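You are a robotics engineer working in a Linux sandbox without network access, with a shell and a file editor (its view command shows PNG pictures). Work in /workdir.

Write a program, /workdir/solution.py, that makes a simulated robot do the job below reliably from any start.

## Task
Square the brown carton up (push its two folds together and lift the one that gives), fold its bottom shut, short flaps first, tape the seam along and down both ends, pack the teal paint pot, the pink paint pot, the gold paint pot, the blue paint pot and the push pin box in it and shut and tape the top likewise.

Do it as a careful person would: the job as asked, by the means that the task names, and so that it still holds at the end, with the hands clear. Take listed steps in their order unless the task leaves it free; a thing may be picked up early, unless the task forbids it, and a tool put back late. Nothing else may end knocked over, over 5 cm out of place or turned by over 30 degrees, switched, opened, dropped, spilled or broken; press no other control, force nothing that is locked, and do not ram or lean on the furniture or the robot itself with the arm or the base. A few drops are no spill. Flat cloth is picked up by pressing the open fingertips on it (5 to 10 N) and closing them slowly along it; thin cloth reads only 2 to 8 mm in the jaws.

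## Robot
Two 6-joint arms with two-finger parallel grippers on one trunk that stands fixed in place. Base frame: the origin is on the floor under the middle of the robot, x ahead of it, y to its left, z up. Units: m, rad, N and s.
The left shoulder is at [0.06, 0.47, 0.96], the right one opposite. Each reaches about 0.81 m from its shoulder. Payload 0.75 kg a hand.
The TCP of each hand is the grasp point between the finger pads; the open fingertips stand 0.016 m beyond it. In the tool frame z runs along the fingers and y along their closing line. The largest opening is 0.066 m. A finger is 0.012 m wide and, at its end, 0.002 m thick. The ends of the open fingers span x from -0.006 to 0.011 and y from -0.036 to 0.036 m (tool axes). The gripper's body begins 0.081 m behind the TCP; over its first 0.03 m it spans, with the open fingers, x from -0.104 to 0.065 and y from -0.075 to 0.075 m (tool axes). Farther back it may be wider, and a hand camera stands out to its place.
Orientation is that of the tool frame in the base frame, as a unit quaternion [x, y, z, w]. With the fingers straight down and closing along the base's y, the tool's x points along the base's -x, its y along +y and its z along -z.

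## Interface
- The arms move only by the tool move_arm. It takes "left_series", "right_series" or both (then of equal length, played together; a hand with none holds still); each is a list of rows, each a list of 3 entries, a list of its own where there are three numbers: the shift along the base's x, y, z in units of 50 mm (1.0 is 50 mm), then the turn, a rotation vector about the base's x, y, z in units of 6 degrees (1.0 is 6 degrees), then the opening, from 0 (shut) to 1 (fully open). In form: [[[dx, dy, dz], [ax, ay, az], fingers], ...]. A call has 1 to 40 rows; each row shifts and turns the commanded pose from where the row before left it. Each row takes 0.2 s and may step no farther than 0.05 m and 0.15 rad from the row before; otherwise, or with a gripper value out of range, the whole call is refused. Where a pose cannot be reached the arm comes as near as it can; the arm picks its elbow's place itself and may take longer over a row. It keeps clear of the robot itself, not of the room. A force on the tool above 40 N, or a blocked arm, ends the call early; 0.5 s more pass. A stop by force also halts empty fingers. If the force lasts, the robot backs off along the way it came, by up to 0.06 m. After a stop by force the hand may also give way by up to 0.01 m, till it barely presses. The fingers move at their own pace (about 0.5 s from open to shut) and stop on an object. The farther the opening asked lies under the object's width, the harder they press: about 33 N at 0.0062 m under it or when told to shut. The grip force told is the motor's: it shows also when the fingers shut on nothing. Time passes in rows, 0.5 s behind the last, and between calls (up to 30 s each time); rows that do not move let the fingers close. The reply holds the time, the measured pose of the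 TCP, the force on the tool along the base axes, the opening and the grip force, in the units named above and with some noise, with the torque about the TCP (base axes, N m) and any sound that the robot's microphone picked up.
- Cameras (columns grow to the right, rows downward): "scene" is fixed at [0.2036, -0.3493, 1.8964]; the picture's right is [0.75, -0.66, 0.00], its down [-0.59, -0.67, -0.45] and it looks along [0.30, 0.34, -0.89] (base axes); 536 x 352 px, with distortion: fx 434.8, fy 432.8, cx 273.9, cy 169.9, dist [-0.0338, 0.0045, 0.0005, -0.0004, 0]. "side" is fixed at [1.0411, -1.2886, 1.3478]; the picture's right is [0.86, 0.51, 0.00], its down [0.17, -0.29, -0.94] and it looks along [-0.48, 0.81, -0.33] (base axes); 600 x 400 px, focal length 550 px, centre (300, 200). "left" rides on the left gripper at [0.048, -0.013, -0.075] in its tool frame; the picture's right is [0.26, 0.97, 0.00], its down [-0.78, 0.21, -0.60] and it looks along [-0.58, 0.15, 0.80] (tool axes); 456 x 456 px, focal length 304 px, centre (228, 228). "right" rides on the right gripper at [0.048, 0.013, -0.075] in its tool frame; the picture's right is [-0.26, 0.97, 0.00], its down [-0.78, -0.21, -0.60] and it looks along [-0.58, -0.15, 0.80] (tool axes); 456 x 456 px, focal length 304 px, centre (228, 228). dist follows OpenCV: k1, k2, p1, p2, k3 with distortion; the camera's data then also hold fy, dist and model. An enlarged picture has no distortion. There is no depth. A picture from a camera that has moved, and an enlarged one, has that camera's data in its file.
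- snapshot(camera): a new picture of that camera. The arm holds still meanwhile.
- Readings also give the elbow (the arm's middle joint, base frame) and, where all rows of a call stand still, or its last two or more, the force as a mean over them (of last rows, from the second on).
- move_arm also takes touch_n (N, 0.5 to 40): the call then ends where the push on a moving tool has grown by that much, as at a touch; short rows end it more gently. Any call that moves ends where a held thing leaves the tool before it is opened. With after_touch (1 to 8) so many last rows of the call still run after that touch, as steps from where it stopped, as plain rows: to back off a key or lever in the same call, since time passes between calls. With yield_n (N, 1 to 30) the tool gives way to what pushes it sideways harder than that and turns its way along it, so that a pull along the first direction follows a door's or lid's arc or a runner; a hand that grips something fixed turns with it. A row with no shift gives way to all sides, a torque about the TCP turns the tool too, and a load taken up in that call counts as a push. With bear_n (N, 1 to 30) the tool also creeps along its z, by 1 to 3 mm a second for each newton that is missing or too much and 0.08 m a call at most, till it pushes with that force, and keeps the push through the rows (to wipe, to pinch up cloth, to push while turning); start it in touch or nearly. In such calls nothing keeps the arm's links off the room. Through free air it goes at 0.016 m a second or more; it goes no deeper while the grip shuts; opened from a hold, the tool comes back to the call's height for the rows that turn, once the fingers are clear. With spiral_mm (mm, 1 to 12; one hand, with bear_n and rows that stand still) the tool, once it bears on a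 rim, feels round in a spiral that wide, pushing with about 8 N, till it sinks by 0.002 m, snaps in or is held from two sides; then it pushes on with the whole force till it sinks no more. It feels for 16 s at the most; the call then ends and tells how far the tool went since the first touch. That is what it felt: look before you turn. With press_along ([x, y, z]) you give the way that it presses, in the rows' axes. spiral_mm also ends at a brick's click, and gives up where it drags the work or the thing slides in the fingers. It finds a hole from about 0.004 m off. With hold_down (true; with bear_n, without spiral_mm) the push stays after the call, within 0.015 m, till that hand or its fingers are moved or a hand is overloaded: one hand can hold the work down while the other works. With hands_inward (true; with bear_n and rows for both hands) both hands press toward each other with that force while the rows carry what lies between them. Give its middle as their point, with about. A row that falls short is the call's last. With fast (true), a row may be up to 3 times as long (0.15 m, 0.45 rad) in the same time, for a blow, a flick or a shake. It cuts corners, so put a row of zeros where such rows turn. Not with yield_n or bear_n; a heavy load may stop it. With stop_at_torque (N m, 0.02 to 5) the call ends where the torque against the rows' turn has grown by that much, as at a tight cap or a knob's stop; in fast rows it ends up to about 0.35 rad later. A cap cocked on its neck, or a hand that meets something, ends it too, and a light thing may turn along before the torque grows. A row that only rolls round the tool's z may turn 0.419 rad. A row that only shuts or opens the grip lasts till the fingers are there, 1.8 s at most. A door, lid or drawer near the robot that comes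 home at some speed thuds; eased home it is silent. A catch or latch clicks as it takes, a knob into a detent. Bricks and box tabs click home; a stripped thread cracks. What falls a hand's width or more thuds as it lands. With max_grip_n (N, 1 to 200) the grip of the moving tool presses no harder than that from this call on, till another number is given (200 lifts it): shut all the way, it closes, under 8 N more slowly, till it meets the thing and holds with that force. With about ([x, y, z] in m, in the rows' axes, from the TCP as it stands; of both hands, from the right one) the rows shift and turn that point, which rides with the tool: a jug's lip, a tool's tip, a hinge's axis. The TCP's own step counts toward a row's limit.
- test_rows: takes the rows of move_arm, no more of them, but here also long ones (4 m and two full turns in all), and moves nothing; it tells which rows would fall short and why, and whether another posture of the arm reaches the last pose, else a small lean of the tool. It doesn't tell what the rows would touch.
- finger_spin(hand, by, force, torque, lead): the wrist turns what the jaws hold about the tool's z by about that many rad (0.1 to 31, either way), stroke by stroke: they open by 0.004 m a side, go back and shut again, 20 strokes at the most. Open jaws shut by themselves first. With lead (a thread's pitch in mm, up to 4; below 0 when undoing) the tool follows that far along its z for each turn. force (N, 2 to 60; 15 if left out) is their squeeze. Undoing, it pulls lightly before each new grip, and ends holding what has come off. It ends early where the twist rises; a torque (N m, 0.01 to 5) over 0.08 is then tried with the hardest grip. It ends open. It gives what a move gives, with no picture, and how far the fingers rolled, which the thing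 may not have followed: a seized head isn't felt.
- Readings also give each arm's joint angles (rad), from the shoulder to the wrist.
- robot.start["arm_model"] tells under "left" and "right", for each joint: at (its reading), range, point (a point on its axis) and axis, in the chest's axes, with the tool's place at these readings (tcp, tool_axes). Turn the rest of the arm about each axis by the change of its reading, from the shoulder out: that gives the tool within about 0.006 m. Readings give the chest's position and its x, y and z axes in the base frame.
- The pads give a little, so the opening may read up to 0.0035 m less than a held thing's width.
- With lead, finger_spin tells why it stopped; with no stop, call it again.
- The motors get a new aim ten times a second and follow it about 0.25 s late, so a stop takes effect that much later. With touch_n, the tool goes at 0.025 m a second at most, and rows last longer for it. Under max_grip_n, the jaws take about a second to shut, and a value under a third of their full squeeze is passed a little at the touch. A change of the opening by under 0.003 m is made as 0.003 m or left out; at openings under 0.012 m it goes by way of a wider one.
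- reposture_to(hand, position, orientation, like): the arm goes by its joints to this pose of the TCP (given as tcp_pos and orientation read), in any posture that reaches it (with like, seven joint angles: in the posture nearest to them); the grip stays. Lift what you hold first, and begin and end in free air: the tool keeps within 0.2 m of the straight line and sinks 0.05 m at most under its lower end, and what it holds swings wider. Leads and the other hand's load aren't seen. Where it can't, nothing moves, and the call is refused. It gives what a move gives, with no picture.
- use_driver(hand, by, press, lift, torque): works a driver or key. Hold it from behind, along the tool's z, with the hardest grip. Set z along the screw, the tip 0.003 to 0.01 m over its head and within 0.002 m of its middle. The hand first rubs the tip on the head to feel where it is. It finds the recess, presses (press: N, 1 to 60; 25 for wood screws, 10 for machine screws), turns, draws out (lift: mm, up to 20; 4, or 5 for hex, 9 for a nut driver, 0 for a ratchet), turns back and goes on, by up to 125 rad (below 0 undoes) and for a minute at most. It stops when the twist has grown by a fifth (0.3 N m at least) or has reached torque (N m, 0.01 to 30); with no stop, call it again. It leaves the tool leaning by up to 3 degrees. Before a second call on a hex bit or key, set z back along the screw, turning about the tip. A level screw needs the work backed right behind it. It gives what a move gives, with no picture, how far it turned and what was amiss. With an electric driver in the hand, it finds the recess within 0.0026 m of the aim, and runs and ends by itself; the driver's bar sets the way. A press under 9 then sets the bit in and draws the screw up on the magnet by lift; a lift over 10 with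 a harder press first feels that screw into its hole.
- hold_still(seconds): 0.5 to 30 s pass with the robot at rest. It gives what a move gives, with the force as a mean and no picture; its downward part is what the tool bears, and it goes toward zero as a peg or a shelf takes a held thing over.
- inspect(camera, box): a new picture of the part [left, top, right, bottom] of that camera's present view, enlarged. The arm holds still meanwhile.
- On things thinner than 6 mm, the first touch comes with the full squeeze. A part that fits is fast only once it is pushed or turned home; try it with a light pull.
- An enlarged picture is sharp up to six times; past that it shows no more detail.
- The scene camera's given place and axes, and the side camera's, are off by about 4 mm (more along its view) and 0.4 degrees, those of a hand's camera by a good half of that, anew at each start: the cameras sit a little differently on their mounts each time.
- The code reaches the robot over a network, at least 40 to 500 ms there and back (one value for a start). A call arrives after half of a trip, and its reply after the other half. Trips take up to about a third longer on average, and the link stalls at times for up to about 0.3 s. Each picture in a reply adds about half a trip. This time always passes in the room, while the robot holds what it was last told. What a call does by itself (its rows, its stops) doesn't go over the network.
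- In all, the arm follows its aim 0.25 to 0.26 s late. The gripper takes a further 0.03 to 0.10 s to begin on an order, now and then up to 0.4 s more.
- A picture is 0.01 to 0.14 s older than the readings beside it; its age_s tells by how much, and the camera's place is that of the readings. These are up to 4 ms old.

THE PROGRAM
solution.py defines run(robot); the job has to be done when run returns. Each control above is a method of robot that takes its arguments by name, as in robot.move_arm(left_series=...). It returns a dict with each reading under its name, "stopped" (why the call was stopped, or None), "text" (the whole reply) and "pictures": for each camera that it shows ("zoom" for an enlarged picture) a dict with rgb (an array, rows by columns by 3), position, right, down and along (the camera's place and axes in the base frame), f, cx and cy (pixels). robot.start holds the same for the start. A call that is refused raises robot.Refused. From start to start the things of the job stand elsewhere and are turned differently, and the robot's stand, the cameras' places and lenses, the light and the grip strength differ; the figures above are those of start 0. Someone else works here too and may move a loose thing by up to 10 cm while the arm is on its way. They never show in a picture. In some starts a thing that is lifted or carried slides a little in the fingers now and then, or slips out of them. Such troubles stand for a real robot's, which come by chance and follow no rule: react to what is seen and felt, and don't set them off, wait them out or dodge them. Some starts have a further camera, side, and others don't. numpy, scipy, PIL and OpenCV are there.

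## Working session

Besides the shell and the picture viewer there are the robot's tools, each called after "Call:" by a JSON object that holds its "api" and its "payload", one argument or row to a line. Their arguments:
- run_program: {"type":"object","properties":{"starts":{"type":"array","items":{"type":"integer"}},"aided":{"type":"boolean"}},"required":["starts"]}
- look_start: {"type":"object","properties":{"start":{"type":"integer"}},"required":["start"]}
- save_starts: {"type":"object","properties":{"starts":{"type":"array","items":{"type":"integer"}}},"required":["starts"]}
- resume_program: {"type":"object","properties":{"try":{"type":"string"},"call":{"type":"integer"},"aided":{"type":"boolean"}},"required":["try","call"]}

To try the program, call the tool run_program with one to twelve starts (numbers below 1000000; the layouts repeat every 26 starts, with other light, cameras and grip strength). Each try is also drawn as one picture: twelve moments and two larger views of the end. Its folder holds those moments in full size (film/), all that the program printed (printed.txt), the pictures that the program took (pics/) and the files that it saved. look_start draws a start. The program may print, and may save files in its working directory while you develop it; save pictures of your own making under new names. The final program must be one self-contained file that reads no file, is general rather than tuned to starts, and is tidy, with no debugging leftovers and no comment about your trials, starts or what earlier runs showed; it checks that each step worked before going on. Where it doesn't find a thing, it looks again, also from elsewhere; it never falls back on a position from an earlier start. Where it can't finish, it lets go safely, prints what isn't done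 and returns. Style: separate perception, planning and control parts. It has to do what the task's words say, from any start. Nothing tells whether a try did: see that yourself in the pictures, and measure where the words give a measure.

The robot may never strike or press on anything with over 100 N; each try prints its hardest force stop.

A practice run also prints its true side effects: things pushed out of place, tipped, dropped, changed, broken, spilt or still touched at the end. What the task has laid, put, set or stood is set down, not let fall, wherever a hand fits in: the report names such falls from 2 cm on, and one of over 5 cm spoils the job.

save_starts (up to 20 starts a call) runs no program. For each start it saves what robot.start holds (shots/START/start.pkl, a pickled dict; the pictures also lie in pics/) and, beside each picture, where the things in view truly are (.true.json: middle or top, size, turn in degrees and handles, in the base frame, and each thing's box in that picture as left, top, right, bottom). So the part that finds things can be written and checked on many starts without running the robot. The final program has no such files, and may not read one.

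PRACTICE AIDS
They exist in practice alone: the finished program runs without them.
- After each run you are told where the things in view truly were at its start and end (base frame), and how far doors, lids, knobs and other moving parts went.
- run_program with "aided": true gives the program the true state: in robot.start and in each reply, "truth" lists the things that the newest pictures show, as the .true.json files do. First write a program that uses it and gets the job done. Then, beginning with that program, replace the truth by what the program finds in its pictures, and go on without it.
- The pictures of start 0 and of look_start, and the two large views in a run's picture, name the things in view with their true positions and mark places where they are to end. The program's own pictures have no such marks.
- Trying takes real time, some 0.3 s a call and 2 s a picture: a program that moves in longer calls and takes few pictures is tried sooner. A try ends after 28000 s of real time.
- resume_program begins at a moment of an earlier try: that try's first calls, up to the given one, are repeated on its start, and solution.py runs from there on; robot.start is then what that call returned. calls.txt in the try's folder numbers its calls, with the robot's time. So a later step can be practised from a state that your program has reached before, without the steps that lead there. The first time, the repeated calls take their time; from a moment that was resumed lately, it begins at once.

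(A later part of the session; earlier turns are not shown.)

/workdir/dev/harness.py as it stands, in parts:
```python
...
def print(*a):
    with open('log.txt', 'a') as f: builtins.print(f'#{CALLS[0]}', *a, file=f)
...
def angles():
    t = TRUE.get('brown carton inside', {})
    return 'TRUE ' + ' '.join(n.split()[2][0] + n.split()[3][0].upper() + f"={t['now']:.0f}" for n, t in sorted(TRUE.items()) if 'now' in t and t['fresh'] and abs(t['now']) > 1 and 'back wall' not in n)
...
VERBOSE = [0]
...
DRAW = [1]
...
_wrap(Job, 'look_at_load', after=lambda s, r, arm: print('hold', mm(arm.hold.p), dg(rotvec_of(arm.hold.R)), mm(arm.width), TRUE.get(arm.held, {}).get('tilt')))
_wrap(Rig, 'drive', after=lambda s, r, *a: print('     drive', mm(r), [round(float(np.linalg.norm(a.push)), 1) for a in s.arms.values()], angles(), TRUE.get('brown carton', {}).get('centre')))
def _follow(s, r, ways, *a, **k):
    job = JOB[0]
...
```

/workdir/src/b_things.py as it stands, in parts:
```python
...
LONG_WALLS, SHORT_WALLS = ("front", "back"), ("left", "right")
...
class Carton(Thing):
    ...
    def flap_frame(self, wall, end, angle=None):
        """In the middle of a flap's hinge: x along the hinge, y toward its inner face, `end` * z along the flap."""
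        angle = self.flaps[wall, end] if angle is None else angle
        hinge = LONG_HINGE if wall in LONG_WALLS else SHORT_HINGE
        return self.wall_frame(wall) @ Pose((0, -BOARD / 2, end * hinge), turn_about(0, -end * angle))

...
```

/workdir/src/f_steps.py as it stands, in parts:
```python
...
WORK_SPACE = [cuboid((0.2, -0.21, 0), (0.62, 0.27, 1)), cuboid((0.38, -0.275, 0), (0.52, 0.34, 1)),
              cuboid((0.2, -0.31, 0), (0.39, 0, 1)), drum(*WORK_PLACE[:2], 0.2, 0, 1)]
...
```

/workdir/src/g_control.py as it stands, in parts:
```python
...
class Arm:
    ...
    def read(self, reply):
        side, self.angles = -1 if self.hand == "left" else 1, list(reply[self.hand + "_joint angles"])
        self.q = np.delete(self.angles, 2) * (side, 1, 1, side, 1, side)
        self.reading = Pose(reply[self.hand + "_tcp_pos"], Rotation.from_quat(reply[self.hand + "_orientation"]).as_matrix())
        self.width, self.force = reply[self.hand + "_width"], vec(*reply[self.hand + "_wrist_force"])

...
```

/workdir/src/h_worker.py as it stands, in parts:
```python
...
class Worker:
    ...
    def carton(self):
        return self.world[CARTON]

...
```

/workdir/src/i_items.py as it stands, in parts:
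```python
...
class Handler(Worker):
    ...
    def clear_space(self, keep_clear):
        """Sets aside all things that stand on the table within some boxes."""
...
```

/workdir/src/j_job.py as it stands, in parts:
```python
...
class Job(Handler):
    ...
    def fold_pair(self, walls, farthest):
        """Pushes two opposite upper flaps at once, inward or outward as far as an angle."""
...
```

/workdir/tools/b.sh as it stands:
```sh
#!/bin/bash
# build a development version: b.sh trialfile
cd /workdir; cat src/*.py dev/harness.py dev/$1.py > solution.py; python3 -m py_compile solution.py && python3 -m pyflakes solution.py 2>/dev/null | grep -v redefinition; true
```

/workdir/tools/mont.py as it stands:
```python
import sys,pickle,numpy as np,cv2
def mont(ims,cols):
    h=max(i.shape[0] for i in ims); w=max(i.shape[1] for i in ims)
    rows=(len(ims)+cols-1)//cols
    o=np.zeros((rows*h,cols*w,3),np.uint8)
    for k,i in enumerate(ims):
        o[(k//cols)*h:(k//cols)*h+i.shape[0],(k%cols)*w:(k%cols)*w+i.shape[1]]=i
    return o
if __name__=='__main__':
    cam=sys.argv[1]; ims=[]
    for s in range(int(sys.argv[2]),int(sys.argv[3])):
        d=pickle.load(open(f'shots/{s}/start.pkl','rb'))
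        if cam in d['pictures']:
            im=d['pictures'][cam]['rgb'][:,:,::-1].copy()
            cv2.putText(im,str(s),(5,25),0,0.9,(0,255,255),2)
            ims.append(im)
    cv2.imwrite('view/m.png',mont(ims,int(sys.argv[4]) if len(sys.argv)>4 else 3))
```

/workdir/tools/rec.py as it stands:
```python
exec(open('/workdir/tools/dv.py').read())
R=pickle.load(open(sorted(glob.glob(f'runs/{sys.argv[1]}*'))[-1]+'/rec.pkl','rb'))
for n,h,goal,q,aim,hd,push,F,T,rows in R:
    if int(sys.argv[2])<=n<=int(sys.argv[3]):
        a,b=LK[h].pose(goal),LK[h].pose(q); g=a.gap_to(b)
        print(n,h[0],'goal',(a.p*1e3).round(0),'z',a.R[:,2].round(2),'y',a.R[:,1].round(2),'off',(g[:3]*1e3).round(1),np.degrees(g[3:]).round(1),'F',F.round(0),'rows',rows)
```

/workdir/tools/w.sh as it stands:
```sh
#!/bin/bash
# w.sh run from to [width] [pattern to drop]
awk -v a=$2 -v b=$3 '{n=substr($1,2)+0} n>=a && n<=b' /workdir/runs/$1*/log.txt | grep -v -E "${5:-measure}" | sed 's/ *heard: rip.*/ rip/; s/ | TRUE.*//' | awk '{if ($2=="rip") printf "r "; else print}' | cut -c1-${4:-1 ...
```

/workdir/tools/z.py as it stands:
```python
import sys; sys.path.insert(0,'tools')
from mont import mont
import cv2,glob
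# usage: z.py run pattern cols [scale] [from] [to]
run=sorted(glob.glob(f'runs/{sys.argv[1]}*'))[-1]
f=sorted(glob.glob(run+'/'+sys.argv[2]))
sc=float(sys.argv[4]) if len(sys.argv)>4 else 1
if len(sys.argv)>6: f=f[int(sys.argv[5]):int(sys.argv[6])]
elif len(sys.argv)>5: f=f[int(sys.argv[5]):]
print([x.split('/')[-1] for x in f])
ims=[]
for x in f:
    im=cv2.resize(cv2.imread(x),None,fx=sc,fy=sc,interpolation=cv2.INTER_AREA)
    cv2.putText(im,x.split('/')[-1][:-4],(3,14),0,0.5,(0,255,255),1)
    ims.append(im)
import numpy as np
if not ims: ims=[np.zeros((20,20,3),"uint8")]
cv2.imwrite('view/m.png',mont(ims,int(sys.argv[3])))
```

```bash
cd /workdir && grep -A14 FAILED runs/131_start6/log.txt | cut -c1-170; tools/w.sh 131_start31 100 215 170 'measure.*(pot|pin|gun|leaf)' | head -70; grep "^#1[4-7]" runs/131_start6/log.txt | grep measure | cut -c1-260
```

```text
#210 FAILED folding the bottom shut Traceback (most recent call last):
  File "solution.py", line 1812, in persist
    attempt()
    ~~~~~~~^^
  File "solution.py", line 2153, in short_flaps
    self.fold_pair(SHORT_WALLS, rad(128 if self.world.packed else 142))
    ~~~~~~~~~~~~~~^^^^^^^^^^^^^^^^^^^^^^^^^^^^^^^^^^^^^^^^^^^^^^^^^^^^^
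  File "solution.py", line 2610, in g
    r = f(self, *a, **k)
  File "solution.py", line 2106, in fold_pair
    self.push_flaps(ways, pushes, range(1, len(angles)))
    ~~~~~~~~~~~~~~~^^^^^^^^^^^^^^^^^^^^^^^^^^^^^^^^^^^^^
  File "solution.py", line 2086, in push_flaps
    raise Trouble("the flaps jam")
<run_path>.Trouble: the flaps jam
#100    measure share 0.99 of 216 EST corner 6.4  front 451.5 105.0 743.4 yaw -96.0
#100    measure share 0.99 of 216 EST corner 6.3  front 451.6 105.0 743.4 yaw -96.0
#100 > lay_straight 
#105    measure share 0.94 of 239 EST corner 6.4  front 451.9 104.8 743.4 yaw -96.2
#108      span 11.3 TRUE lW=7 rW=7 [0.45, 0.107, 0.742] 0
#114      span 0.0 TRUE lW=15 rW=15 [0.451, 0.111, 0.742] 0
#115      span -2.8 TRUE lW=24 rW=24 [0.452, 0.107, 0.742] 0
#116      span -5.6 TRUE lW=35 rW=35 [0.451, 0.106, 0.742] 0
#117      span -0.5 TRUE lW=42 rW=42 [0.451, 0.106, 0.746] 2
#118      span -1.4 TRUE lW=56 rW=56 [0.451, 0.106, 0.748] 2
#119      span 1.0 TRUE lW=67 rW=67 [0.451, 0.109, 0.751] 3
#120      span 0.5 TRUE lW=48 rW=48 [0.452, 0.119, 0.79] 24
#126    measure share 0.92 of 188 EST corner 22.2  front 452.1 105.4 743.4 yaw -95.9
#126    measure share 0.91 of 188 EST corner 22.2  front 452.1 105.4 743.4 yaw -95.9
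#126 > stand_up 
#130    measure share 0.89 of 297 EST corner 22.2  front 451.8 105.7 743.4 yaw -95.8
#141    measure share 0.91 of 262 EST corner 24.5 bB=-8 front 391.4 53.5 864.0 yaw -90.1
#141    measure share 0.02 of 147 EST corner 22.4  front 451.0 105.7 743.4 yaw -95.5
#141 > steer   
#146    measure share 0.85 of 329 EST corner 24.0 bB=-9 front 392.8 54.5 864.0 yaw -90.3
#159    measure share 0.91 of 457 EST corner 87.1 bB=-9 fB=-2 lT=-1 front 337.7 -65.0 864.0 yaw -55.6
#159 done: squaring the carton up cpu 7
#159 == checkpoint square
#162 > fold_pair  
#167    measure share 0.94 of 555 EST corner 86.9 bB=-9 fB=-2 lT=-1 lB=2 rB=-2 front 338.1 -65.3 864.0 yaw -55.5
#172      drive 2.6 [0.0, 0.0] TRUE bB=-8 lT=-1 lW=87 rB=-1 rW=87 [0.337, -0.065, 0.864]
#173      drive 0.8 [0.0, 0.0] TRUE bB=-8 lB=1 lT=-1 lW=87 rW=87 [0.337, -0.065, 0.864]
#176      drive 1.5 [0.0, 3.5] TRUE bB=-8 lB=10 lT=-1 lW=85 rB=11 rW=85 [0.338, -0.066, 0.864]
#177      drive 1.2 [0.0, 3.5] TRUE bB=-8 fB=-4 lB=21 lT=-1 lW=73 rB=14 rW=73 [0.346, -0.054, 0.864]
#180      drive 2.4 [0.0, 0.0] TRUE bB=-8 fB=-4 lB=7 lT=-1 lW=41 rB=4 rW=41 [0.336, -0.045, 0.864]
#181      drive 1.7 [0.0, 0.0] TRUE bB=-8 fB=-4 lB=6 lT=-1 lW=34 rB=4 rW=34 [0.335, -0.044, 0.864]
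#182      drive 0.9 [0.0, 0.0] TRUE bB=-8 fB=-3 lB=5 lT=-1 lW=30 rB=3 rW=30 [0.337, -0.046, 0.864]
#183      drive 0.9 [0.0, 0.0] TRUE bB=-8 fB=-3 lB=5 lT=-1 lW=27 rB=3 rW=27 [0.334, -0.045, 0.864]
#184      drive 1.3 [0.0, 0.0] TRUE bB=-8 fB=-3 lB=4 lT=-1 lW=25 rB=2 rW=25 [0.331, -0.045, 0.864]
#189      drive 11.8 [0.0, 0.5] TRUE bB=-9 fB=-2 lB=4 lT=-1 lW=26 rB=2 rW=26 [0.33, -0.049, 0.864]
#189 LAG pictures TRUE bB=-9 fB=-2 lB=4 lT=-1 lW=26 rB=2 rW=26
#193 trouble with folding the short flaps: the flaps jam
#193 > back_off 
#201 > take_stock 
#205 FAILED folding the bottom shut Traceback (most recent call last):
#205 > back_off 
#212 end, cpu 23.0 TRUE 
#145    measure share 0.77 of 266 EST corner 29.4 bT=1 bB=2 front 388.8 45.2 864.1 yaw -89.7 | TRUE bB=-8 lW=29 rW=29 front ([0.39, 0.045, 0.864], -90.0, 90)
#145    measure share 0.02 of 137 EST corner 23.2  front 452.3 103.2 743.5 yaw -95.2 | TRUE bB=-8 lW=29 rW=29 front ([0.39, 0.045, 0.864], -90.0, 90)
#150    measure share 0.73 of 364 EST corner 30.2 bB=2 fB=2 lT=-2 rB=2 front 386.0 44.6 864.1 yaw -89.5 | TRUE bB=-8 lT=-1 lW=29 rW=29 front ([0.39, 0.045, 0.864], -90.0, 90)
#163    measure share 0.82 of 448 EST corner 89.0 bT=5 bB=3 fB=2 lT=-2 front 344.9 -59.3 864.1 yaw -57.1 | TRUE bB=-9 lT=-1 lW=88 rW=88 front ([0.343, -0.063, 0.864], -56.0, 90)
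#166    measure share 0.88 of 34 EST teal paint pot 480.2 410.7 740.1 yaw 35.1 TRUE ([0.486, 0.404, 0.76], -69.0, 0, True)
#166    measure share 1.00 of 34 EST pink paint pot 597.2 400.7 740.1 yaw 0.0 TRUE ([0.601, 0.401, 0.76], -66.0, 0, True)
#166    measure share 1.00 of 34 EST gold paint pot 672.4 -210.1 740.1 yaw 0.0 TRUE ([0.676, -0.211, 0.76], -90.0, 0, True)
#166    measure share 1.00 of 34 EST blue paint pot 728.0 -317.7 740.1 yaw 0.0 TRUE ([0.732, -0.319, 0.76], -137.0, 0, True)
#166    measure share 1.00 of 8 EST push pin box 335.2 357.1 740.1 yaw -84.1 TRUE ([0.34, 0.357, 0.757], -84.0, 0, True)
#166    measure share 0.75 of 8 EST push pin box 338.8 356.3 740.1 yaw -81.9 TRUE ([0.34, 0.357, 0.757], -84.0, 0, True)
#166    measure share 0.35 of 110 EST tape gun 495.8 -393.3 769.1 yaw 1.4 TRUE ([0.499, -0.398, 0.769], 0.0, 0, True)
#166    measure share 0.35 of 110 EST tape gun 495.8 -392.8 769.1 yaw 1.2 TRUE ([0.499, -0.398, 0.769], 0.0, 0, True)
#171    measure share 0.70 of 520 EST corner 89.8 bT=5 bB=3 fB=2 lT=-2 front 344.2 -59.0 864.1 yaw -58.1 | TRUE bB=-9 lT=-1 lW=88 rW=88 front ([0.343, -0.063, 0.864], -56.0, 90)
```

```bash
cd /workdir && ls runs/131_start6/pics | tail -22; ls runs/131_start6/
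```

```text
205_left.json
205_left.png
206_right.json
206_right.png
207_zoom.json
207_zoom.png
233_left.json
233_left.png
234_right.json
234_right.png
235_zoom.json
235_zoom.png
236_zoom.json
236_zoom.png
245_zoom.json
245_zoom.png
246_zoom.json
246_zoom.png
247_zoom.json
247_zoom.png
248_zoom.json
248_zoom.png
calls.txt
cp_square_163.pkl
cp_surveyed_35.pkl
film
film.png
lag_199.pkl
log.txt
pics
printed.txt
rec.pkl
solution.py
```

```bash
cd /workdir && python3 tools/z.py 131_start6 'pics/23[3-6]*.png' 4 1 && python3 tools/rec.py 131_start6 174 196 | cut -c1-200
```

```text
['233_left.png', '234_right.png', '235_zoom.png', '236_zoom.png']
174 l goal [ 336.   95. 1043.] z [ 0.25 -0.41 -0.88] y [-0.8   0.43 -0.42] off [ 3.5 -2.  -1. ] [ 0.1  0.  -0.2] F [-2.  2. -1.] rows 1
174 r goal [ 490. -142. 1033.] z [-0.33  0.54 -0.77] y [-0.05  0.81  0.59] off [-1.6  0.7  1.5] [ 0.3 -0.3  0.1] F [-11.  -5.  -3.] rows 1
175 l goal [ 336.   95. 1043.] z [ 0.25 -0.41 -0.88] y [-0.8   0.43 -0.42] off [ 3.2 -1.6 -1. ] [ 0.2  0.2 -0.1] F [ 6. -4. -0.] rows 1
175 r goal [ 490. -142. 1033.] z [-0.33  0.54 -0.77] y [-0.05  0.81  0.59] off [-0.5  0.7 -0.2] [ 0.  -0.1  0.4] F [-13.  -5.  -4.] rows 1
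176 l goal [ 336.   95. 1043.] z [ 0.25 -0.41 -0.88] y [-0.8   0.43 -0.42] off [-0.9 -0.2  1.5] [-0.2 -0.2 -0. ] F [ 4. -6.  1.] rows 1
177 l goal [ 336.   95. 1043.] z [ 0.25 -0.41 -0.88] y [-0.8   0.43 -0.42] off [-0.   0.2  1.6] [-0.5 -0.2  0.2] F [-3.  5. -1.] rows 1
178 l goal [336.  95. 983.] z [ 0.25 -0.41 -0.88] y [-0.8   0.43 -0.42] off [1.  1.1 1.1] [-0.  -0.3  0.3] F [-0.  0.  2.] rows 5
178 r goal [ 490. -142.  973.] z [-0.33  0.54 -0.77] y [-0.05  0.81  0.59] off [ 0.4  0.9 -1.8] [-0.1  0.   0.6] F [7. 4. 1.] rows 5
179 l goal [343.  85. 988.] z [ 0.25 -0.41 -0.88] y [-0.8   0.43 -0.42] off [0.9 0.9 0.1] [-0.2 -0.3  0.4] F [-4.  7. -2.] rows 3
179 r goal [ 484. -131.  978.] z [-0.33  0.54 -0.77] y [-0.05  0.81  0.59] off [-0.5  0.3 -5.8] [-0.6  0.8  0.4] F [ 8.  3. -1.] rows 3
180 l goal [349.  74. 990.] z [ 0.25 -0.41 -0.88] y [-0.8   0.43 -0.42] off [-1.5 -0.1 -0.1] [-0.3 -0.2  0.3] F [-5.  6. -2.] rows 3
180 r goal [ 477. -120.  979.] z [-0.33  0.54 -0.77] y [-0.05  0.81  0.59] off [ 1.9 -0.7 -4.2] [-0.6  0.4  0. ] F [13.  5. -0.] rows 3
181 l goal [356.  63. 988.] z [ 0.25 -0.41 -0.88] y [-0.8   0.43 -0.42] off [-2.   0.3  0.7] [-0.3 -0.1  0.1] F [-5.  9.  1.] rows 3
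181 r goal [ 470. -109.  978.] z [-0.33  0.54 -0.77] y [-0.05  0.81  0.59] off [ 6.5 -7.2 -3.4] [-0.2  0.5 -0.5] F [14.  4.  2.] rows 3
182 l goal [356.  63. 988.] z [ 0.25 -0.41 -0.88] y [-0.8   0.43 -0.42] off [-1.7  0.4  0.5] [-0.2 -0.2  0.1] F [-4.  9.  1.] rows 3
182 r goal [ 470. -109.  978.] z [-0.33  0.54 -0.77] y [-0.05  0.81  0.59] off [ 5.5 -6.5 -3.8] [-0.3  0.6 -0.6] F [ 2. -2.  0.] rows 3
183 l goal [363.  52. 984.] z [ 0.25 -0.41 -0.88] y [-0.8   0.43 -0.42] off [-2.7  0.5  0.6] [ 0.1 -0.   0.1] F [-6.  8. -0.] rows 3
183 r goal [463. -98. 973.] z [-0.33  0.54 -0.77] y [-0.05  0.81  0.59] off [ 10.  -11.1  -3.8] [-0.3  0.5 -1.1] F [11.  0.  2.] rows 3
184 l goal [363.  52. 984.] z [ 0.25 -0.41 -0.88] y [-0.8   0.43 -0.42] off [-3.3 -0.4 -0.2] [ 0.1 -0.  -0. ] F [-5.  6.  3.] rows 3
184 r goal [463. -98. 973.] z [-0.33  0.54 -0.77] y [-0.05  0.81  0.59] off [  7.5 -10.3  -9. ] [-0.9  1.  -1.2] F [ -8. -10.  -0.] rows 3
185 l goal [369.  42. 977.] z [ 0.25 -0.41 -0.88] y [-0.8   0.43 -0.42] off [-5.2 -0.6  3.2] [-0.2 -0.2 -0.2] F [-8. 10.  6.] rows 3
185 r goal [457. -88. 967.] z [-0.33  0.54 -0.77] y [-0.05  0.81  0.59] off [ 11.7 -12.5  -7.6] [-0.8  0.5 -1.5] F [ 6. -4.  3.] rows 3
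186 l goal [369.  42. 977.] z [ 0.25 -0.41 -0.88] y [-0.8   0.43 -0.42] off [-4.1 -1.5  2.6] [-0.3 -0.  -0.1] F [-4.  5.  8.] rows 3
186 r goal [457. -88. 967.] z [-0.33  0.54 -0.77] y [-0.05  0.81  0.59] off [ 10.9 -12.9  -9.1] [-0.9  0.8 -1.5] F [-2. -7.  3.] rows 3
187 l goal [373.  34. 968.] z [ 0.25 -0.41 -0.88] y [-0.8   0.43 -0.42] off [-5.  -1.2  5. ] [-0.4  0.1 -0.2] F [-7. 10.  9.] rows 3
187 r goal [453. -81. 957.] z [-0.33  0.54 -0.77] y [-0.05  0.81  0.59] off [ 14.4 -14.9  -5.4] [-0.8  0.3 -1.5] F [ 5. -5.  6.] rows 3
188 l goal [373.  34. 968.] z [ 0.25 -0.41 -0.88] y [-0.8   0.43 -0.42] off [-4.8 -3.1  3. ] [-0.7 -0.2 -0.2] F [-2.  2. 13.] rows 3
188 r goal [453. -81. 957.] z [-0.33  0.54 -0.77] y [-0.05  0.81  0.59] off [ 13.8 -13.5  -6. ] [-0.6  0.2 -1.5] F [ 8. -2.  7.] rows 3
189 l goal [377.  29. 957.] z [ 0.25 -0.41 -0.88] y [-0.8   0.43 -0.42] off [-4.5 -4.   6. ] [-0.8 -0.1 -0.2] F [-6.  8. 12.] rows 3
189 r goal [450. -76. 947.] z [-0.33  0.54 -0.77] y [-0.05  0.81  0.59] off [ 14.1 -12.6   0. ] [ 0.1  0.1 -1.5] F [ 7. -4. 11.] rows 3
190 l goal [377.  29. 957.] z [ 0.25 -0.41 -0.88] y [-0.8   0.43 -0.42] off [-4.  -4.7  4.9] [-0.9 -0.2 -0.2] F [-1.  2. 15.] rows 3
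190 r goal [450. -76. 947.] z [-0.33  0.54 -0.77] y [-0.05  0.81  0.59] off [ 13.1 -10.8  -0.9] [ 0.2 -0.  -1.4] F [ 5. -3. 11.] rows 3
191 l goal [377.  29. 957.] z [ 0.25 -0.41 -0.88] y [-0.8   0.43 -0.42] off [-3.6 -5.   4.4] [-1.  -0.4 -0.2] F [ 0. -0. 16.] rows 3
191 r goal [450. -76. 947.] z [-0.33  0.54 -0.77] y [-0.05  0.81  0.59] off [ 13.2 -10.4  -0.7] [ 0.3 -0.  -1.4] F [ 1. -6. 11.] rows 3
192 l goal [377.  29. 957.] z [ 0.25 -0.41 -0.88] y [-0.8   0.43 -0.42] off [-3.7 -5.1  3.3] [-1.  -0.3 -0.2] F [ 0. -2. 17.] rows 3
192 r goal [450. -76. 947.] z [-0.33  0.54 -0.77] y [-0.05  0.81  0.59] off [12.6 -9.8 -2.3] [ 0.1  0.2 -1.1] F [ 1. -7. 11.] rows 3
193 l goal [378.  27. 946.] z [ 0.25 -0.41 -0.88] y [-0.8   0.43 -0.42] off [-4.1 -3.7 12.6] [-1.4 -0.6 -0.1] F [-4.  5. 23.] rows 2
193 r goal [448. -74. 937.] z [-0.33  0.54 -0.77] y [-0.05  0.81  0.59] off [13.4 -9.9  5.2] [ 0.6 -0.1 -1. ] F [ 6. -3. 18.] rows 2
194 l goal [378.  27. 946.] z [ 0.25 -0.41 -0.88] y [-0.8   0.43 -0.42] off [-3.8 -3.7 11.6] [-1.3 -0.6 -0.2] F [-3.  5. 23.] rows 3
194 r goal [448. -74. 937.] z [-0.33  0.54 -0.77] y [-0.05  0.81  0.59] off [12.7 -8.1  3. ] [ 0.7 -0.4 -1.3] F [ 9. -2. 21.] rows 3
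195 l goal [378.  27. 946.] z [ 0.25 -0.41 -0.88] y [-0.8   0.43 -0.42] off [-3.9 -3.4 11.2] [-1.2 -0.6 -0.2] F [-4.  6. 24.] rows 3
195 r goal [448. -74. 937.] z [-0.33  0.54 -0.77] y [-0.05  0.81  0.59] off [12.3 -8.3  3.1] [ 0.6 -0.2 -1.1] F [ 3. -5. 20.] rows 3
```

View /workdir/view/m.png

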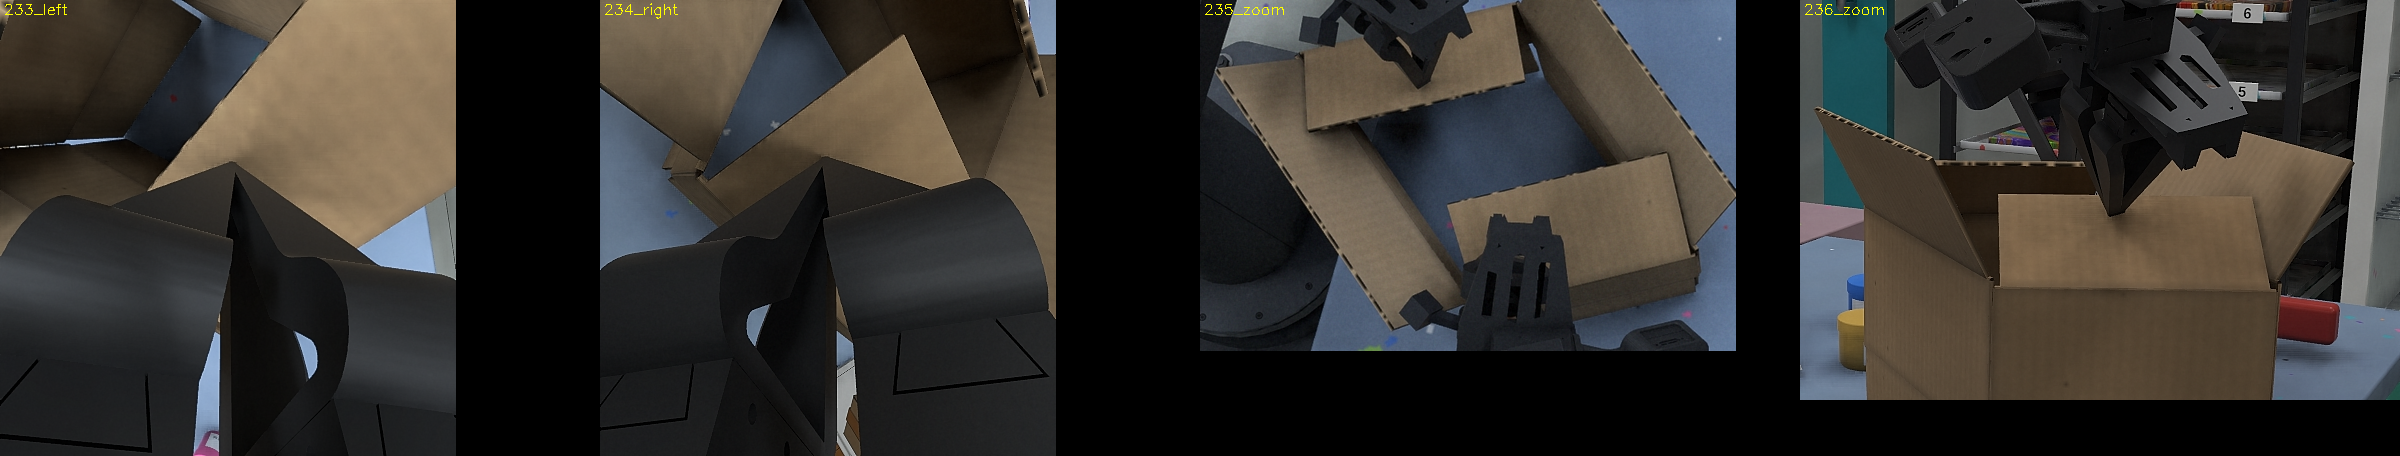

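```bash
cd /workdir && cat > tools/shear.py <<'E'
import sys,glob,re
for pat in sys.argv[1:]:
  for d in sorted(glob.glob(f'/workdir/runs/{pat}*')):
    L=open(d+'/log.txt').read().split('\n'); on=False; out=[]
    nsq=sum('> lay_straight' in l for l in L)
    for l in L:
        if '> fold_pair' in l: on=True; seq=[]; first=None; continue
        if on and 'drive' in l:
            v=dict(re.findall(r'(\w\w)=(-?\d+)',l)); 
            if first is None: first=' '.join(f'{k}={x}' for k,x in v.items() if k[0] in 'bf')
            seq.append(v.get('lW','?'))
        if on and (' > ' in l or 'done' in l or 'trouble' in l):
            on=False
            if seq and len(seq)>8 or 'trouble' in l: out.append(f'[{first}] '+' '.join(seq))
    print(d.split('/')[-1],nsq,' || '.join(out))
E
python3 tools/shear.py 128 131 12[4-7]
```

```text
128_start1 1 [bB=-2] 90 90 88 88 88 88 88 89 88 88 88 88 88 88
128_start2 1 [bB=-10] 90 90 88 87 84 85 86 87 88 88 87 87 87 87
128_start3 1 [bB=-8] 89 89 88 88 88 88 88 88 88 88 88 88 88 89 || [bT=-10 fT=-9] 89 89 89 89 89 89 89 89 89 89 89 89 89
128_start4 1 [bB=-6] 89 89 87 87 86 86 86 87 87 87 87 87 87 87
128_start5 1 [bB=-7] 87 87 84 84 83 83 84 85 87 87 87 88 88 88
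128_start8 1 [bB=-8] 91 91 88 87 87 87 87 87 88 88 88 88 88 88
131_start11 1 [bB=-6] 89 88 86 86 86 86 86 87 87 87 88 88 88 88 || [bT=-10 fT=-10] 89 89 89 89 89 89 89 89 89 89 89 89 89
131_start12 0 
131_start20 1 [bB=-7] 87 86 85 84 84 84 84 87 87 87 88 88 87 88 || [bT=-10 fT=-9] 88 88 88 88 88 88 88 88 88 88 88 88 88
131_start27 1 [bB=-8] 89 88 87 86 83 83 85 87 87 87 87 87 87 87 || [bT=-10 fT=-8] 88 88 88 88 88 88 88 88 88 88 88 88 88
131_start28 1 [bB=-8] 88 88 86 85 85 85 85 86 87 88 87 88 88 88 || [bT=-10 fT=-8] 90 90 90 90 90 90 90 90 90 90 90 90 90
131_start30 1 [bB=-2] 90 89 86 86 86 86 87 87 88 87 87 87 87 87 || [bT=-9 fT=-11] 87 87 87 87 87 87 87 87 87 87 87 87 87
131_start31 2 [bB=-8] 87 87 85 73 41 34 30 27 25 26
131_start33 2 [bB=-10] 87 87 86 86 86 86 86 87 87 87 87 87 87 87 || [bT=-10 fT=-8] 88 88 88 88 88 88 88 88 88 88 88 88 88
131_start6 2 [bB=-9] 88 87 86 79 68 67 67 68
131_start9 1 [bB=-8] 89 89 85 83 82 83 84 87 87 87 87 87 87 87 || [bT=-10 fT=-9] 88 88 88 88 88 88 88 88 88 88 88 88 88
124_start8 0 
125_start8 0 
126_start8 0 
127_start8 0 
```

```bash
cd /workdir && python3 - <<'E'
import re
s=open('dev/harness.py').read()
s=s.replace("""angles(), TRUE.get('brown carton', {}).get('centre')))
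def _follow""","""angles(), TRUE.get('brown carton', {}).get('centre'), TRUE.get('brown carton', {}).get('yaw'), TRUE.get('brown carton', {}).get('tilt')))
def _follow""")
open('dev/harness.py','w').write(s)
E
cat > dev/t.py <<'E'
RESUME=[('131_start6','square'),('131_start31','square')]
DOWN=0.2
def folding_pushes(carton, wall, angles):
    end, side = carton.upper_end, np.sign(angles[-1] - angles[0])
    return [carton.flap_frame(wall, end, angle).R @ (0, side, -DOWN * end * max(math.cos(angle), 0)) for angle in angles]
def trial(job):
    DRAW[0]=0; QUIET[0]=1; VERBOSE[0]=1
    job.clear_space(WORK_SPACE)
    job.fold_pair(SHORT_WALLS, rad(142))
E
tools/b.sh t; grep -E "drive" runs/131_start9/log.txt | head -9 | cut -c1-150
```

```text
#193      drive 1.3 [0.0, 0.0] TRUE bB=-8 lT=-1 lW=89 rW=89 [0.341, -0.063, 0.864]
#194      drive 2.6 [0.0, 0.0] TRUE bB=-8 lB=1 lT=-1 lW=89 rW=89 [0.34, -0.063, 0.864]
#197      drive 1.5 [1.7, 4.2] TRUE bB=-8 lB=12 lT=-1 lW=85 rB=13 rW=85 [0.34, -0.06, 0.864]
#199      drive 0.9 [2.0, 5.4] TRUE bB=-8 lB=24 lT=-1 lW=83 rB=20 rW=83 [0.338, -0.056, 0.864]
#200      drive 0.4 [2.0, 5.4] TRUE bB=-8 fB=-3 lB=36 lT=-1 lW=82 rB=30 rW=82 [0.338, -0.053, 0.864]
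#201      drive 0.6 [2.0, 5.4] TRUE bB=-8 fB=-5 lB=48 lT=-1 lW=83 rB=45 rW=83 [0.338, -0.054, 0.864]
#202      drive 3.3 [2.0, 5.4] TRUE bB=-8 fB=-6 lB=58 lT=-1 lW=84 rB=62 rW=84 [0.339, -0.056, 0.864]
#205      drive 2.9 [6.1, 4.6] TRUE bB=-10 fB=-2 lB=76 lT=-1 lW=87 rB=76 rW=87 [0.34, -0.058, 0.864]
#208      drive 2.5 [2.9, 3.2] TRUE bB=-10 fB=-2 lB=86 lT=-1 lW=87 rB=88 rW=87 [0.339, -0.057, 0.864]
```

Call:
{"api": "resume_program", "payload": {
  "try": "131_start6",
  "call": 163,
  "aided": true
}}

```text
start 6: the program ran to its end; ended at 425 s after 40 calls; force stops 0; side effects: none; picture: runs/132_start6/film.png
truly, at the start (base frame, m): brown carton middle [0.481, -0.009, 0.742], turned -92.0 degrees; teal paint pot middle [0.594, 0.271, 0.76], turned -104.0 degrees; brown carton inside top [0.439, -0.007, 0.818], turned -92.0 degrees; pink paint pot middle [0.601, 0.401, 0.76], turned -66.0 degrees; gold paint pot middle [0.676, -0.211, 0.76], turned -90.0 degrees; blue paint pot middle [0.732, -0.319, 0.76], turned -137.0 degrees; push pin box middle [0.409, 0.262, 0.757], turned -84.0 degrees; brown carton left wall middle [0.482, 0.021, 0.748], turned to 2.0 degrees (shut 90.0, open 0.0); brown carton left bottom flap middle [0.4, 0.025, 0.748], turned to 0.0 degrees (shut 90.0, open 0.0); brown carton left top flap middle [0.565, 0.018, 0.748], turned to 0.0 degrees (shut 90.0, open 0.0); brown carton front bottom flap middle [0.395, -0.005, 0.742], turned to 0.0 degrees (shut 90.0, open 0.0); brown carton front top flap middle [0.567, -0.012, 0.742], turned to 0.0 degrees (shut 90.0, open 0.0); red tape gun middle [0.499, -0.398, 0.769], turned 0.0 degrees; carton leaflet middle [0.801, 0.055, 0.873], turned -90.0 degrees
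truly, at the end (base frame, m): brown carton middle [0.344, -0.064, 0.864], turned -57.0 degrees; teal paint pot middle [0.486, 0.404, 0.76], turned -69.0 degrees; brown carton inside top [0.408, -0.022, 0.906], turned -57.0 degrees; pink paint pot middle [0.601, 0.401, 0.76], turned -66.0 degrees; gold paint pot middle [0.676, -0.211, 0.76], turned -90.0 degrees; blue paint pot middle [0.732, -0.319, 0.76], turned -137.0 degrees; push pin box middle [0.34, 0.357, 0.757], turned -84.0 degrees; brown carton left bottom flap middle [0.37, 0.033, 0.917], turned to 76.6 degrees (shut 90.0, open 0.0); brown carton right bottom flap middle [0.449, -0.082, 0.918], turned to 75.4 degrees (shut 90.0, open 0.0); brown carton back bottom flap middle [0.48, 0.018, 0.95], turned to -8.6 degrees (shut 90.0, open 0.0); brown carton front bottom flap middle [0.343, -0.065, 0.95], turned to -1.5 degrees (shut 90.0, open 0.0); brown carton left wall middle [0.351, 0.065, 0.864], turned to 87.4 degrees (shut 90.0, open 0.0); brown carton right wall middle [0.468, -0.114, 0.864], turned to 87.4 degrees (shut 90.0, open 0.0); brown carton back wall middle [0.476, 0.015, 0.864], turned to 92.6 degrees (shut 90.0, open 0.0); brown carton left top flap middle [0.351, 0.065, 0.782], turned to -1.2 degrees (shut 90.0, open 0.0); brown carton right top flap middle [0.468, -0.114, 0.782], turned to 0.6 degrees (shut 90.0, open 0.0)
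truly, parts that move: brown carton left wall turns from 90 (shut) to 0 (open) degrees: 2 at the start, 2 to 135 on the way, 87.4 at the end; brown carton left bottom flap turns from 90 (shut) to 0 (open) degrees: 0 at the start, 0 to 137.9 on the way, 76.6 at the end; brown carton left top flap turns from 90 (shut) to 0 (open) degrees: 0 at the start, -1.3 to 0 on the way, -1.2 at the end; brown carton front bottom flap turns from 90 (shut) to 0 (open) degrees: 0 at the start, -1.8 to 0.1 on the way, -1.5 at the end; brown carton front top flap turns from 90 (shut) to 0 (open) degrees: 0 at the start, 0 to 1.3 on the way, 1 at the end; brown carton back wall turns from 90 (shut) to 0 (open) degrees: 178 at the start, 45 to 178 on the way, 92.6 at the end; brown carton back bottom flap turns from 90 (shut) to 0 (open) degrees: 0 at the start, -12.1 to 0 on the way, -8.6 at the end; brown carton back top flap turns from 90 (shut) to 0 (open) degrees: 0 at the start, -1.3 to 0.9 on the way, 0.8 at the end
```

Call:
{"api": "resume_program", "payload": {
  "try": "131_start31",
  "call": 159,
  "aided": true
}}

```text
start 31: the program ran to its end; ended at 422 s after 47 calls; force stops 0; side effects: none; picture: runs/133_start31/film.png
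truly, at the start (base frame, m): brown carton middle [0.475, 0.01, 0.742], turned -105.0 degrees; teal paint pot middle [0.556, 0.215, 0.76], turned -73.0 degrees; brown carton inside top [0.434, 0.021, 0.818], turned -105.0 degrees; pink paint pot middle [0.674, 0.346, 0.76], turned -45.0 degrees; gold paint pot middle [0.657, -0.217, 0.76], turned -73.0 degrees; blue paint pot middle [0.7, -0.296, 0.76], turned -94.0 degrees; push pin box middle [0.381, 0.287, 0.757], turned -58.0 degrees; brown carton left bottom flap middle [0.404, 0.061, 0.748], turned to 0.0 degrees (shut 90.0, open 0.0); brown carton back bottom flap middle [0.352, -0.111, 0.751], turned to 0.0 degrees (shut 90.0, open 0.0); brown carton front bottom flap middle [0.392, 0.033, 0.742], turned to 0.0 degrees (shut 90.0, open 0.0); brown carton right bottom flap middle [0.348, -0.142, 0.744], turned to -0.0 degrees (shut 90.0, open 0.0); brown carton back wall middle [0.435, -0.134, 0.751], turned to 178.0 degrees (shut 90.0, open 0.0); brown carton left wall middle [0.483, 0.039, 0.748], turned to 2.0 degrees (shut 90.0, open 0.0); brown carton back top flap middle [0.518, -0.157, 0.751], turned to 0.0 degrees (shut 90.0, open 0.0); brown carton left top flap middle [0.563, 0.017, 0.748], turned to 0.0 degrees (shut 90.0, open 0.0); brown carton front top flap middle [0.558, -0.013, 0.742], turned to 0.0 degrees (shut 90.0, open 0.0)
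truly, at the end (base frame, m): brown carton middle [0.337, -0.066, 0.864], turned -54.0 degrees; teal paint pot middle [0.553, 0.385, 0.76], turned -73.0 degrees; brown carton inside top [0.399, -0.022, 0.906], turned -54.0 degrees; pink paint pot middle [0.674, 0.346, 0.76], turned -45.0 degrees; gold paint pot middle [0.657, -0.217, 0.76], turned -73.0 degrees; blue paint pot middle [0.7, -0.296, 0.76], turned -94.0 degrees; push pin box middle [0.325, 0.355, 0.757], turned -58.0 degrees; brown carton left bottom flap middle [0.359, 0.031, 0.914], turned to 82.0 degrees (shut 90.0, open 0.0); brown carton right bottom flap middle [0.442, -0.079, 0.914], turned to 82.0 degrees (shut 90.0, open 0.0); brown carton front bottom flap middle [0.336, -0.067, 0.95], turned to -1.4 degrees (shut 90.0, open 0.0); brown carton back bottom flap middle [0.47, 0.022, 0.95], turned to -10.0 degrees (shut 90.0, open 0.0); brown carton right wall middle [0.463, -0.111, 0.864], turned to 87.5 degrees (shut 90.0, open 0.0); brown carton left wall middle [0.338, 0.063, 0.864], turned to 87.5 degrees (shut 90.0, open 0.0); brown carton back wall middle [0.465, 0.018, 0.864], turned to 92.5 degrees (shut 90.0, open 0.0); brown carton right top flap middle [0.463, -0.111, 0.782], turned to -0.2 degrees (shut 90.0, open 0.0); brown carton left top flap middle [0.338, 0.063, 0.782], turned to -1.2 degrees (shut 90.0, open 0.0)
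truly, parts that move: brown carton left bottom flap turns from 90 (shut) to 0 (open) degrees: 0 at the start, 0 to 137.1 on the way, 82 at the end; brown carton back bottom flap turns from 90 (shut) to 0 (open) degrees: 0 at the start, -13 to 1.4 on the way, -10 at the end; brown carton front bottom flap turns from 90 (shut) to 0 (open) degrees: 0 at the start, -4.9 to 0.3 on the way, -1.4 at the end; brown carton right bottom flap turns from 90 (shut) to 0 (open) degrees: -0 at the start, -1.1 to 137.3 on the way, 82 at the end; brown carton back wall turns from 90 (shut) to 0 (open) degrees: 178 at the start, 45 to 178 on the way, 92.5 at the end; brown carton left wall turns from 90 (shut) to 0 (open) degrees: 2 at the start, 2 to 135 on the way, 87.5 at the end; brown carton back top flap turns from 90 (shut) to 0 (open) degrees: 0 at the start, -1.2 to 1.7 on the way, 0.8 at the end; brown carton left top flap turns from 90 (shut) to 0 (open) degrees: 0 at the start, -1.3 to 0 on the way, -1.2 at the end
```

```bash
cd /workdir && for r in 132 133; do grep drive runs/${r}_*/log.txt | cut -c1-140; done; grep -E "^#1(7[89]|8[0-9])" runs/132_start6/log.txt | grep " r p" | cut -c1-130
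```

```text
#177      drive 1.8 [0.0, 0.0] TRUE bB=-9 lT=-1 lW=88 rW=88 [0.343, -0.063, 0.864] -56.0 90
#179      drive 2.9 [1.9, 0.9] TRUE bB=-9 lB=2 lT=-1 lW=87 rB=2 rW=87 [0.343, -0.063, 0.864] -56.0 90
#182      drive 3.1 [4.0, 4.5] TRUE bB=-9 lB=13 lT=-1 lW=86 rB=13 rW=86 [0.343, -0.063, 0.864] -56.0 90
#184      drive 2.4 [4.8, 5.6] TRUE bB=-9 lB=24 lT=-1 lW=86 rB=25 rW=86 [0.343, -0.063, 0.864] -56.0 90
#185      drive 2.1 [4.8, 5.6] TRUE bB=-9 lB=36 lT=-1 lW=86 rB=36 rW=86 [0.343, -0.063, 0.864] -56.0 90
#186      drive 0.3 [4.8, 5.6] TRUE bB=-9 lB=48 lT=-1 lW=86 rB=50 rW=86 [0.343, -0.063, 0.864] -56.0 90
#187      drive 0.7 [4.8, 5.6] TRUE bB=-9 lB=60 lT=-1 lW=86 rB=62 rW=86 [0.343, -0.064, 0.864] -56.0 90
#188      drive 3.0 [4.8, 5.6] TRUE bB=-9 fB=-2 lB=70 lT=-1 lW=87 rB=76 rW=87 [0.342, -0.064, 0.864] -56.0 90
#189      drive 2.8 [4.8, 5.6] TRUE bB=-9 fB=-2 lB=81 lT=-1 lW=87 rB=86 rW=87 [0.342, -0.064, 0.864] -57.0 90
#190      drive 3.1 [4.8, 5.6] TRUE bB=-9 fB=-2 lB=99 lT=-1 lW=87 rB=98 rW=87 [0.342, -0.064, 0.864] -57.0 90
#194      drive 0.9 [1.7, 2.9] TRUE bB=-9 fB=-2 lB=105 lT=-1 lW=87 rB=106 rW=87 [0.343, -0.064, 0.864] -57.0 90
#196      drive 1.4 [2.4, 4.3] TRUE bB=-9 fB=-2 lB=117 lT=-1 lW=87 rB=116 rW=87 [0.343, -0.064, 0.864] -57.0 90
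#197      drive 3.2 [2.4, 4.3] TRUE bB=-9 fB=-2 lB=126 lT=-1 lW=87 rB=125 rW=87 [0.343, -0.064, 0.864] -57.0 90
#198      drive 3.2 [2.4, 4.3] TRUE bB=-9 fB=-2 lB=138 lT=-1 lW=87 rB=136 rW=87 [0.343, -0.064, 0.864] -57.0 90
#170      drive 1.4 [0.0, 0.0] TRUE bB=-8 lT=-1 lW=87 rB=-1 rW=87 [0.337, -0.065, 0.864] -55.0 90
#171      drive 0.7 [0.0, 0.0] TRUE bB=-8 lT=-1 lW=87 rW=87 [0.336, -0.065, 0.864] -55.0 90
#174      drive 3.1 [0.8, 3.8] TRUE bB=-8 lB=10 lT=-1 lW=85 rB=13 rW=85 [0.339, -0.067, 0.864] -54.0 90
#176      drive 1.5 [1.9, 5.3] TRUE bB=-8 lB=23 lT=-1 lW=84 rB=28 rW=84 [0.336, -0.066, 0.864] -54.0 90
#177      drive 0.5 [1.9, 5.3] TRUE bB=-8 fB=-1 lB=35 lT=-1 lW=84 rB=38 rW=84 [0.337, -0.065, 0.864] -54.0 90
#178      drive 2.0 [1.9, 5.3] TRUE bB=-8 fB=-3 lB=47 lT=-1 lW=84 rB=51 rW=84 [0.336, -0.065, 0.864] -54.0 90
#181      drive 1.8 [3.8, 2.3] TRUE bB=-8 fB=-4 lB=58 lT=-1 lW=85 rB=65 rW=85 [0.337, -0.067, 0.864] -54.0 90
#183      drive 0.8 [5.6, 2.8] TRUE bB=-8 fB=-4 lB=70 lT=-1 lW=86 rB=74 rW=86 [0.339, -0.068, 0.864] -54.0 90
#187      drive 3.0 [2.3, 0.7] TRUE bB=-10 fB=-2 lB=86 lT=-1 lW=87 rB=82 rW=87 [0.339, -0.068, 0.864] -54.0 90
#189      drive 1.7 [3.3, 2.5] TRUE bB=-10 fB=-2 lB=97 lT=-1 lW=88 rB=94 rW=88 [0.339, -0.069, 0.864] -54.0 90
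#190      drive 1.4 [3.3, 2.5] TRUE bB=-10 fB=-2 lB=106 lT=-1 lW=88 rB=105 rW=88 [0.339, -0.069, 0.864] -54.0 90
#191      drive 2.7 [3.3, 2.5] TRUE bB=-10 fB=-2 lB=120 lT=-1 lW=88 rB=115 rW=88 [0.339, -0.069, 0.864] -54.0 90
#196      drive 4.9 [7.4, 8.2] TRUE bB=-10 fB=-1 lB=125 lT=-1 lW=88 rB=125 rW=88 [0.338, -0.068, 0.864] -54.0 90
#201      drive 4.0 [12.0, 12.0] TRUE bB=-10 fB=-1 lB=137 lT=-1 lW=88 rB=137 rW=88 [0.337, -0.068, 0.864] -54.0 90
#178       r p 474 -123 989 | off 2.8 -1.1 5.2 | 0.6 -0.4 -0.3 | push [-0.  0. -0.] F [ 7.  3. -1.] w 0.0
#179       r p 475 -122 989 | off 3.2 -0.2 5.2 | 0.6 -0.6 -0.4 | push [-0.  1. -0.] F [ 9.  3. -0.] w 0.0
#180       r p 470 -116 986 | off 5.5 -5.7 2.9 | 0.1 -0.4 -1.0 | push [-0.  1. -0.] F [10.  3.  1.] w 0.0
#181       r p 468 -115 983 | off 3.4 -4.6 0.4 | -0.1 -0.1 -0.9 | push [-1.  2. -1.] F [7. 0. 2.] w 0.0
#182       r p 465 -114 983 | off 0.9 -3.3 0.2 | 0.1 0.4 -0.7 | push [-2.  3. -2.] F [-2. -6.  1.] w 0.0
#183       r p 461 -104 977 | off 3.2 -4.6 -1.2 | -0.0 0.2 -0.8 | push [-2.  3. -3.] F [ 4. -3.  3.] w 0.0
#184       r p 460 -103 977 | off 1.9 -3.7 -1.6 | -0.0 0.4 -0.6 | push [-2.  4. -3.] F [ 2. -5.  3.] w 0.0
#185       r p 454 -94 971 | off 2.1 -3.7 -1.2 | -0.0 0.2 -0.6 | push [-2.  3. -4.] F [ 3. -3.  4.] w 0.0
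#186       r p 448 -84 961 | off 1.2 -2.6 -1.6 | 0.0 0.2 -0.3 | push [-2.  3. -5.] F [ 4. -1.  5.] w 0.0
#187       r p 444 -78 950 | off 0.6 -1.5 -1.5 | -0.1 0.3 -0.3 | push [-1.  2. -5.] F [ 2. -1.  6.] w 0.0
#188       r p 441 -74 937 | off -0.9 -0.4 -3.1 | -0.2 0.5 0.4 | push [-1.  1. -5.] F [1. 0. 6.] w 0.0
#189       r p 440 -73 929 | off -1.8 0.2 -0.8 | 0.0 0.6 0.4 | push [-0.  0. -6.] F [0. 1. 8.] w 0.0
```

```bash
cd /workdir && cat tools/dv.py; ls runs/131_start31/pics | tail -8 | grep png; ls runs/131_start31 | grep lag; python3 tools/z.py 131_start6 'pics/24[5-8]*.png' 4 1; cp view/m.png view/a.png; python3 tools/z.py 131_start31 'pics/2[34]*zoom.png' 6 1; python3 -c "
import cv2,numpy as np
a,b=cv2.imread('view/a.png'),cv2.imread('view/m.png'); w=max(a.shape[1],b.shape[1])
p=lambda x:np.pad(x,((0,0),(0,w-x.shape[1]),(0,0)))
cv2.imwrite('view/m.png',cv2.resize(np.vstack([p(a),p(b)]),None,fx=.7,fy=.7,interpolation=cv2.INTER_AREA))"
```

```text
"""helpers for offline work with the sources"""
import sys,pickle,json,glob,time,os
sys.path.insert(0,'/workdir/tools')
from mont import mont
for f in sorted(glob.glob('/workdir/src/*.py')): exec(compile(open(f).read(),f,'exec'))
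np.set_printoptions(precision=3,suppress=True,linewidth=200)
campose=camera_pose
def truths(s):
    T={}
    for f in glob.glob(f'/workdir/shots/{s}/pics/*.true.json'):
        for t in json.load(open(f))['things']: T[t['name']]=t
    return T
def drawfit(view,cam,boxes,im=None,gain=1.2):
    im=np.clip(view.rgb[...,::-1]*255*gain,0,255).astype('uint8').copy() if im is None else im
    o=Outline(view,cam,boxes)
    if len(o.index):
        off,cl=o.search(view,np.full(len(o.index),4.))
        for p,i,d,c in zip(o.pixels,o.inner,off,cl):
            cv2.circle(im,tuple(int(round(v*8)) for v in p),10,((255,128,0) if i else (0,255,0)) if abs(d)<2 and c>.15 else (0,0,255),-1,cv2.LINE_AA,3)
    return im
def layout(s):
    D=pickle.load(open('/workdir/view/worlds.pkl','rb'))[s]; w=World()
    for n,(x,y,a) in D.items():
        w.put(flat_carton(x,y,a,.74) if n==CARTON else Thing(n,Pose.on_level(x,y,.74+GUN_MIDDLE*(n==GUN),a)))
    return w
LAYOUTS=list(range(14))+[20]
LK={h:Linkage(h) for h in HANDS}
class U_(pickle.Unpickler):
    def persistent_load(s, i): return None if i=='robot' else globals()[i]
def load(run,pat): return U_(open(sorted(glob.glob(f'/workdir/runs/{run}*/{pat}'))[0],'rb')).load()
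def show(views,thing,around,k=2,crop=True,cams=None):
    ims=[]
    for i,v in enumerate(views):
        im=cv2.resize(np.clip(v.rgb[...,::-1]*300,0,255).astype('uint8'),None,fx=k,fy=k,interpolation=cv2.INTER_CUBIC)
        o=Outline(v,cams[i] if cams else v.pose,Boxes(thing.boxes()+[Box(b.name,b.pose,b.half,None,b.drum) for b in around]))
        if len(o.index):
            for p,inn,d,c in zip(o.pixels,o.inner,*o.search(v,np.full(len(o.index),4.))):
                cv2.circle(im,tuple(int(round(((x+.5)*k-.5)*8)) for x in p),12,((255,128,0) if inn else (0,255,0)) if abs(d)<2 and c>.15 else (255,0,255) if inn else (0,0,255),-1,cv2.LINE_AA,3)
            if crop:
                lo=np.maximum(o.pixels.min(0)-30,0).astype(int)*k; hi=(o.pixels.max(0)+30).astype(int)*k; im=im[lo[1]:hi[1],lo[0]:hi[0]]
        ims.append(im)
    return ims
239_zoom.png
240_zoom.png
241_zoom.png
242_zoom.png
lag_193.pkl
['245_zoom.png', '246_zoom.png', '247_zoom.png', '248_zoom.png']
['239_zoom.png', '240_zoom.png', '241_zoom.png', '242_zoom.png']
```

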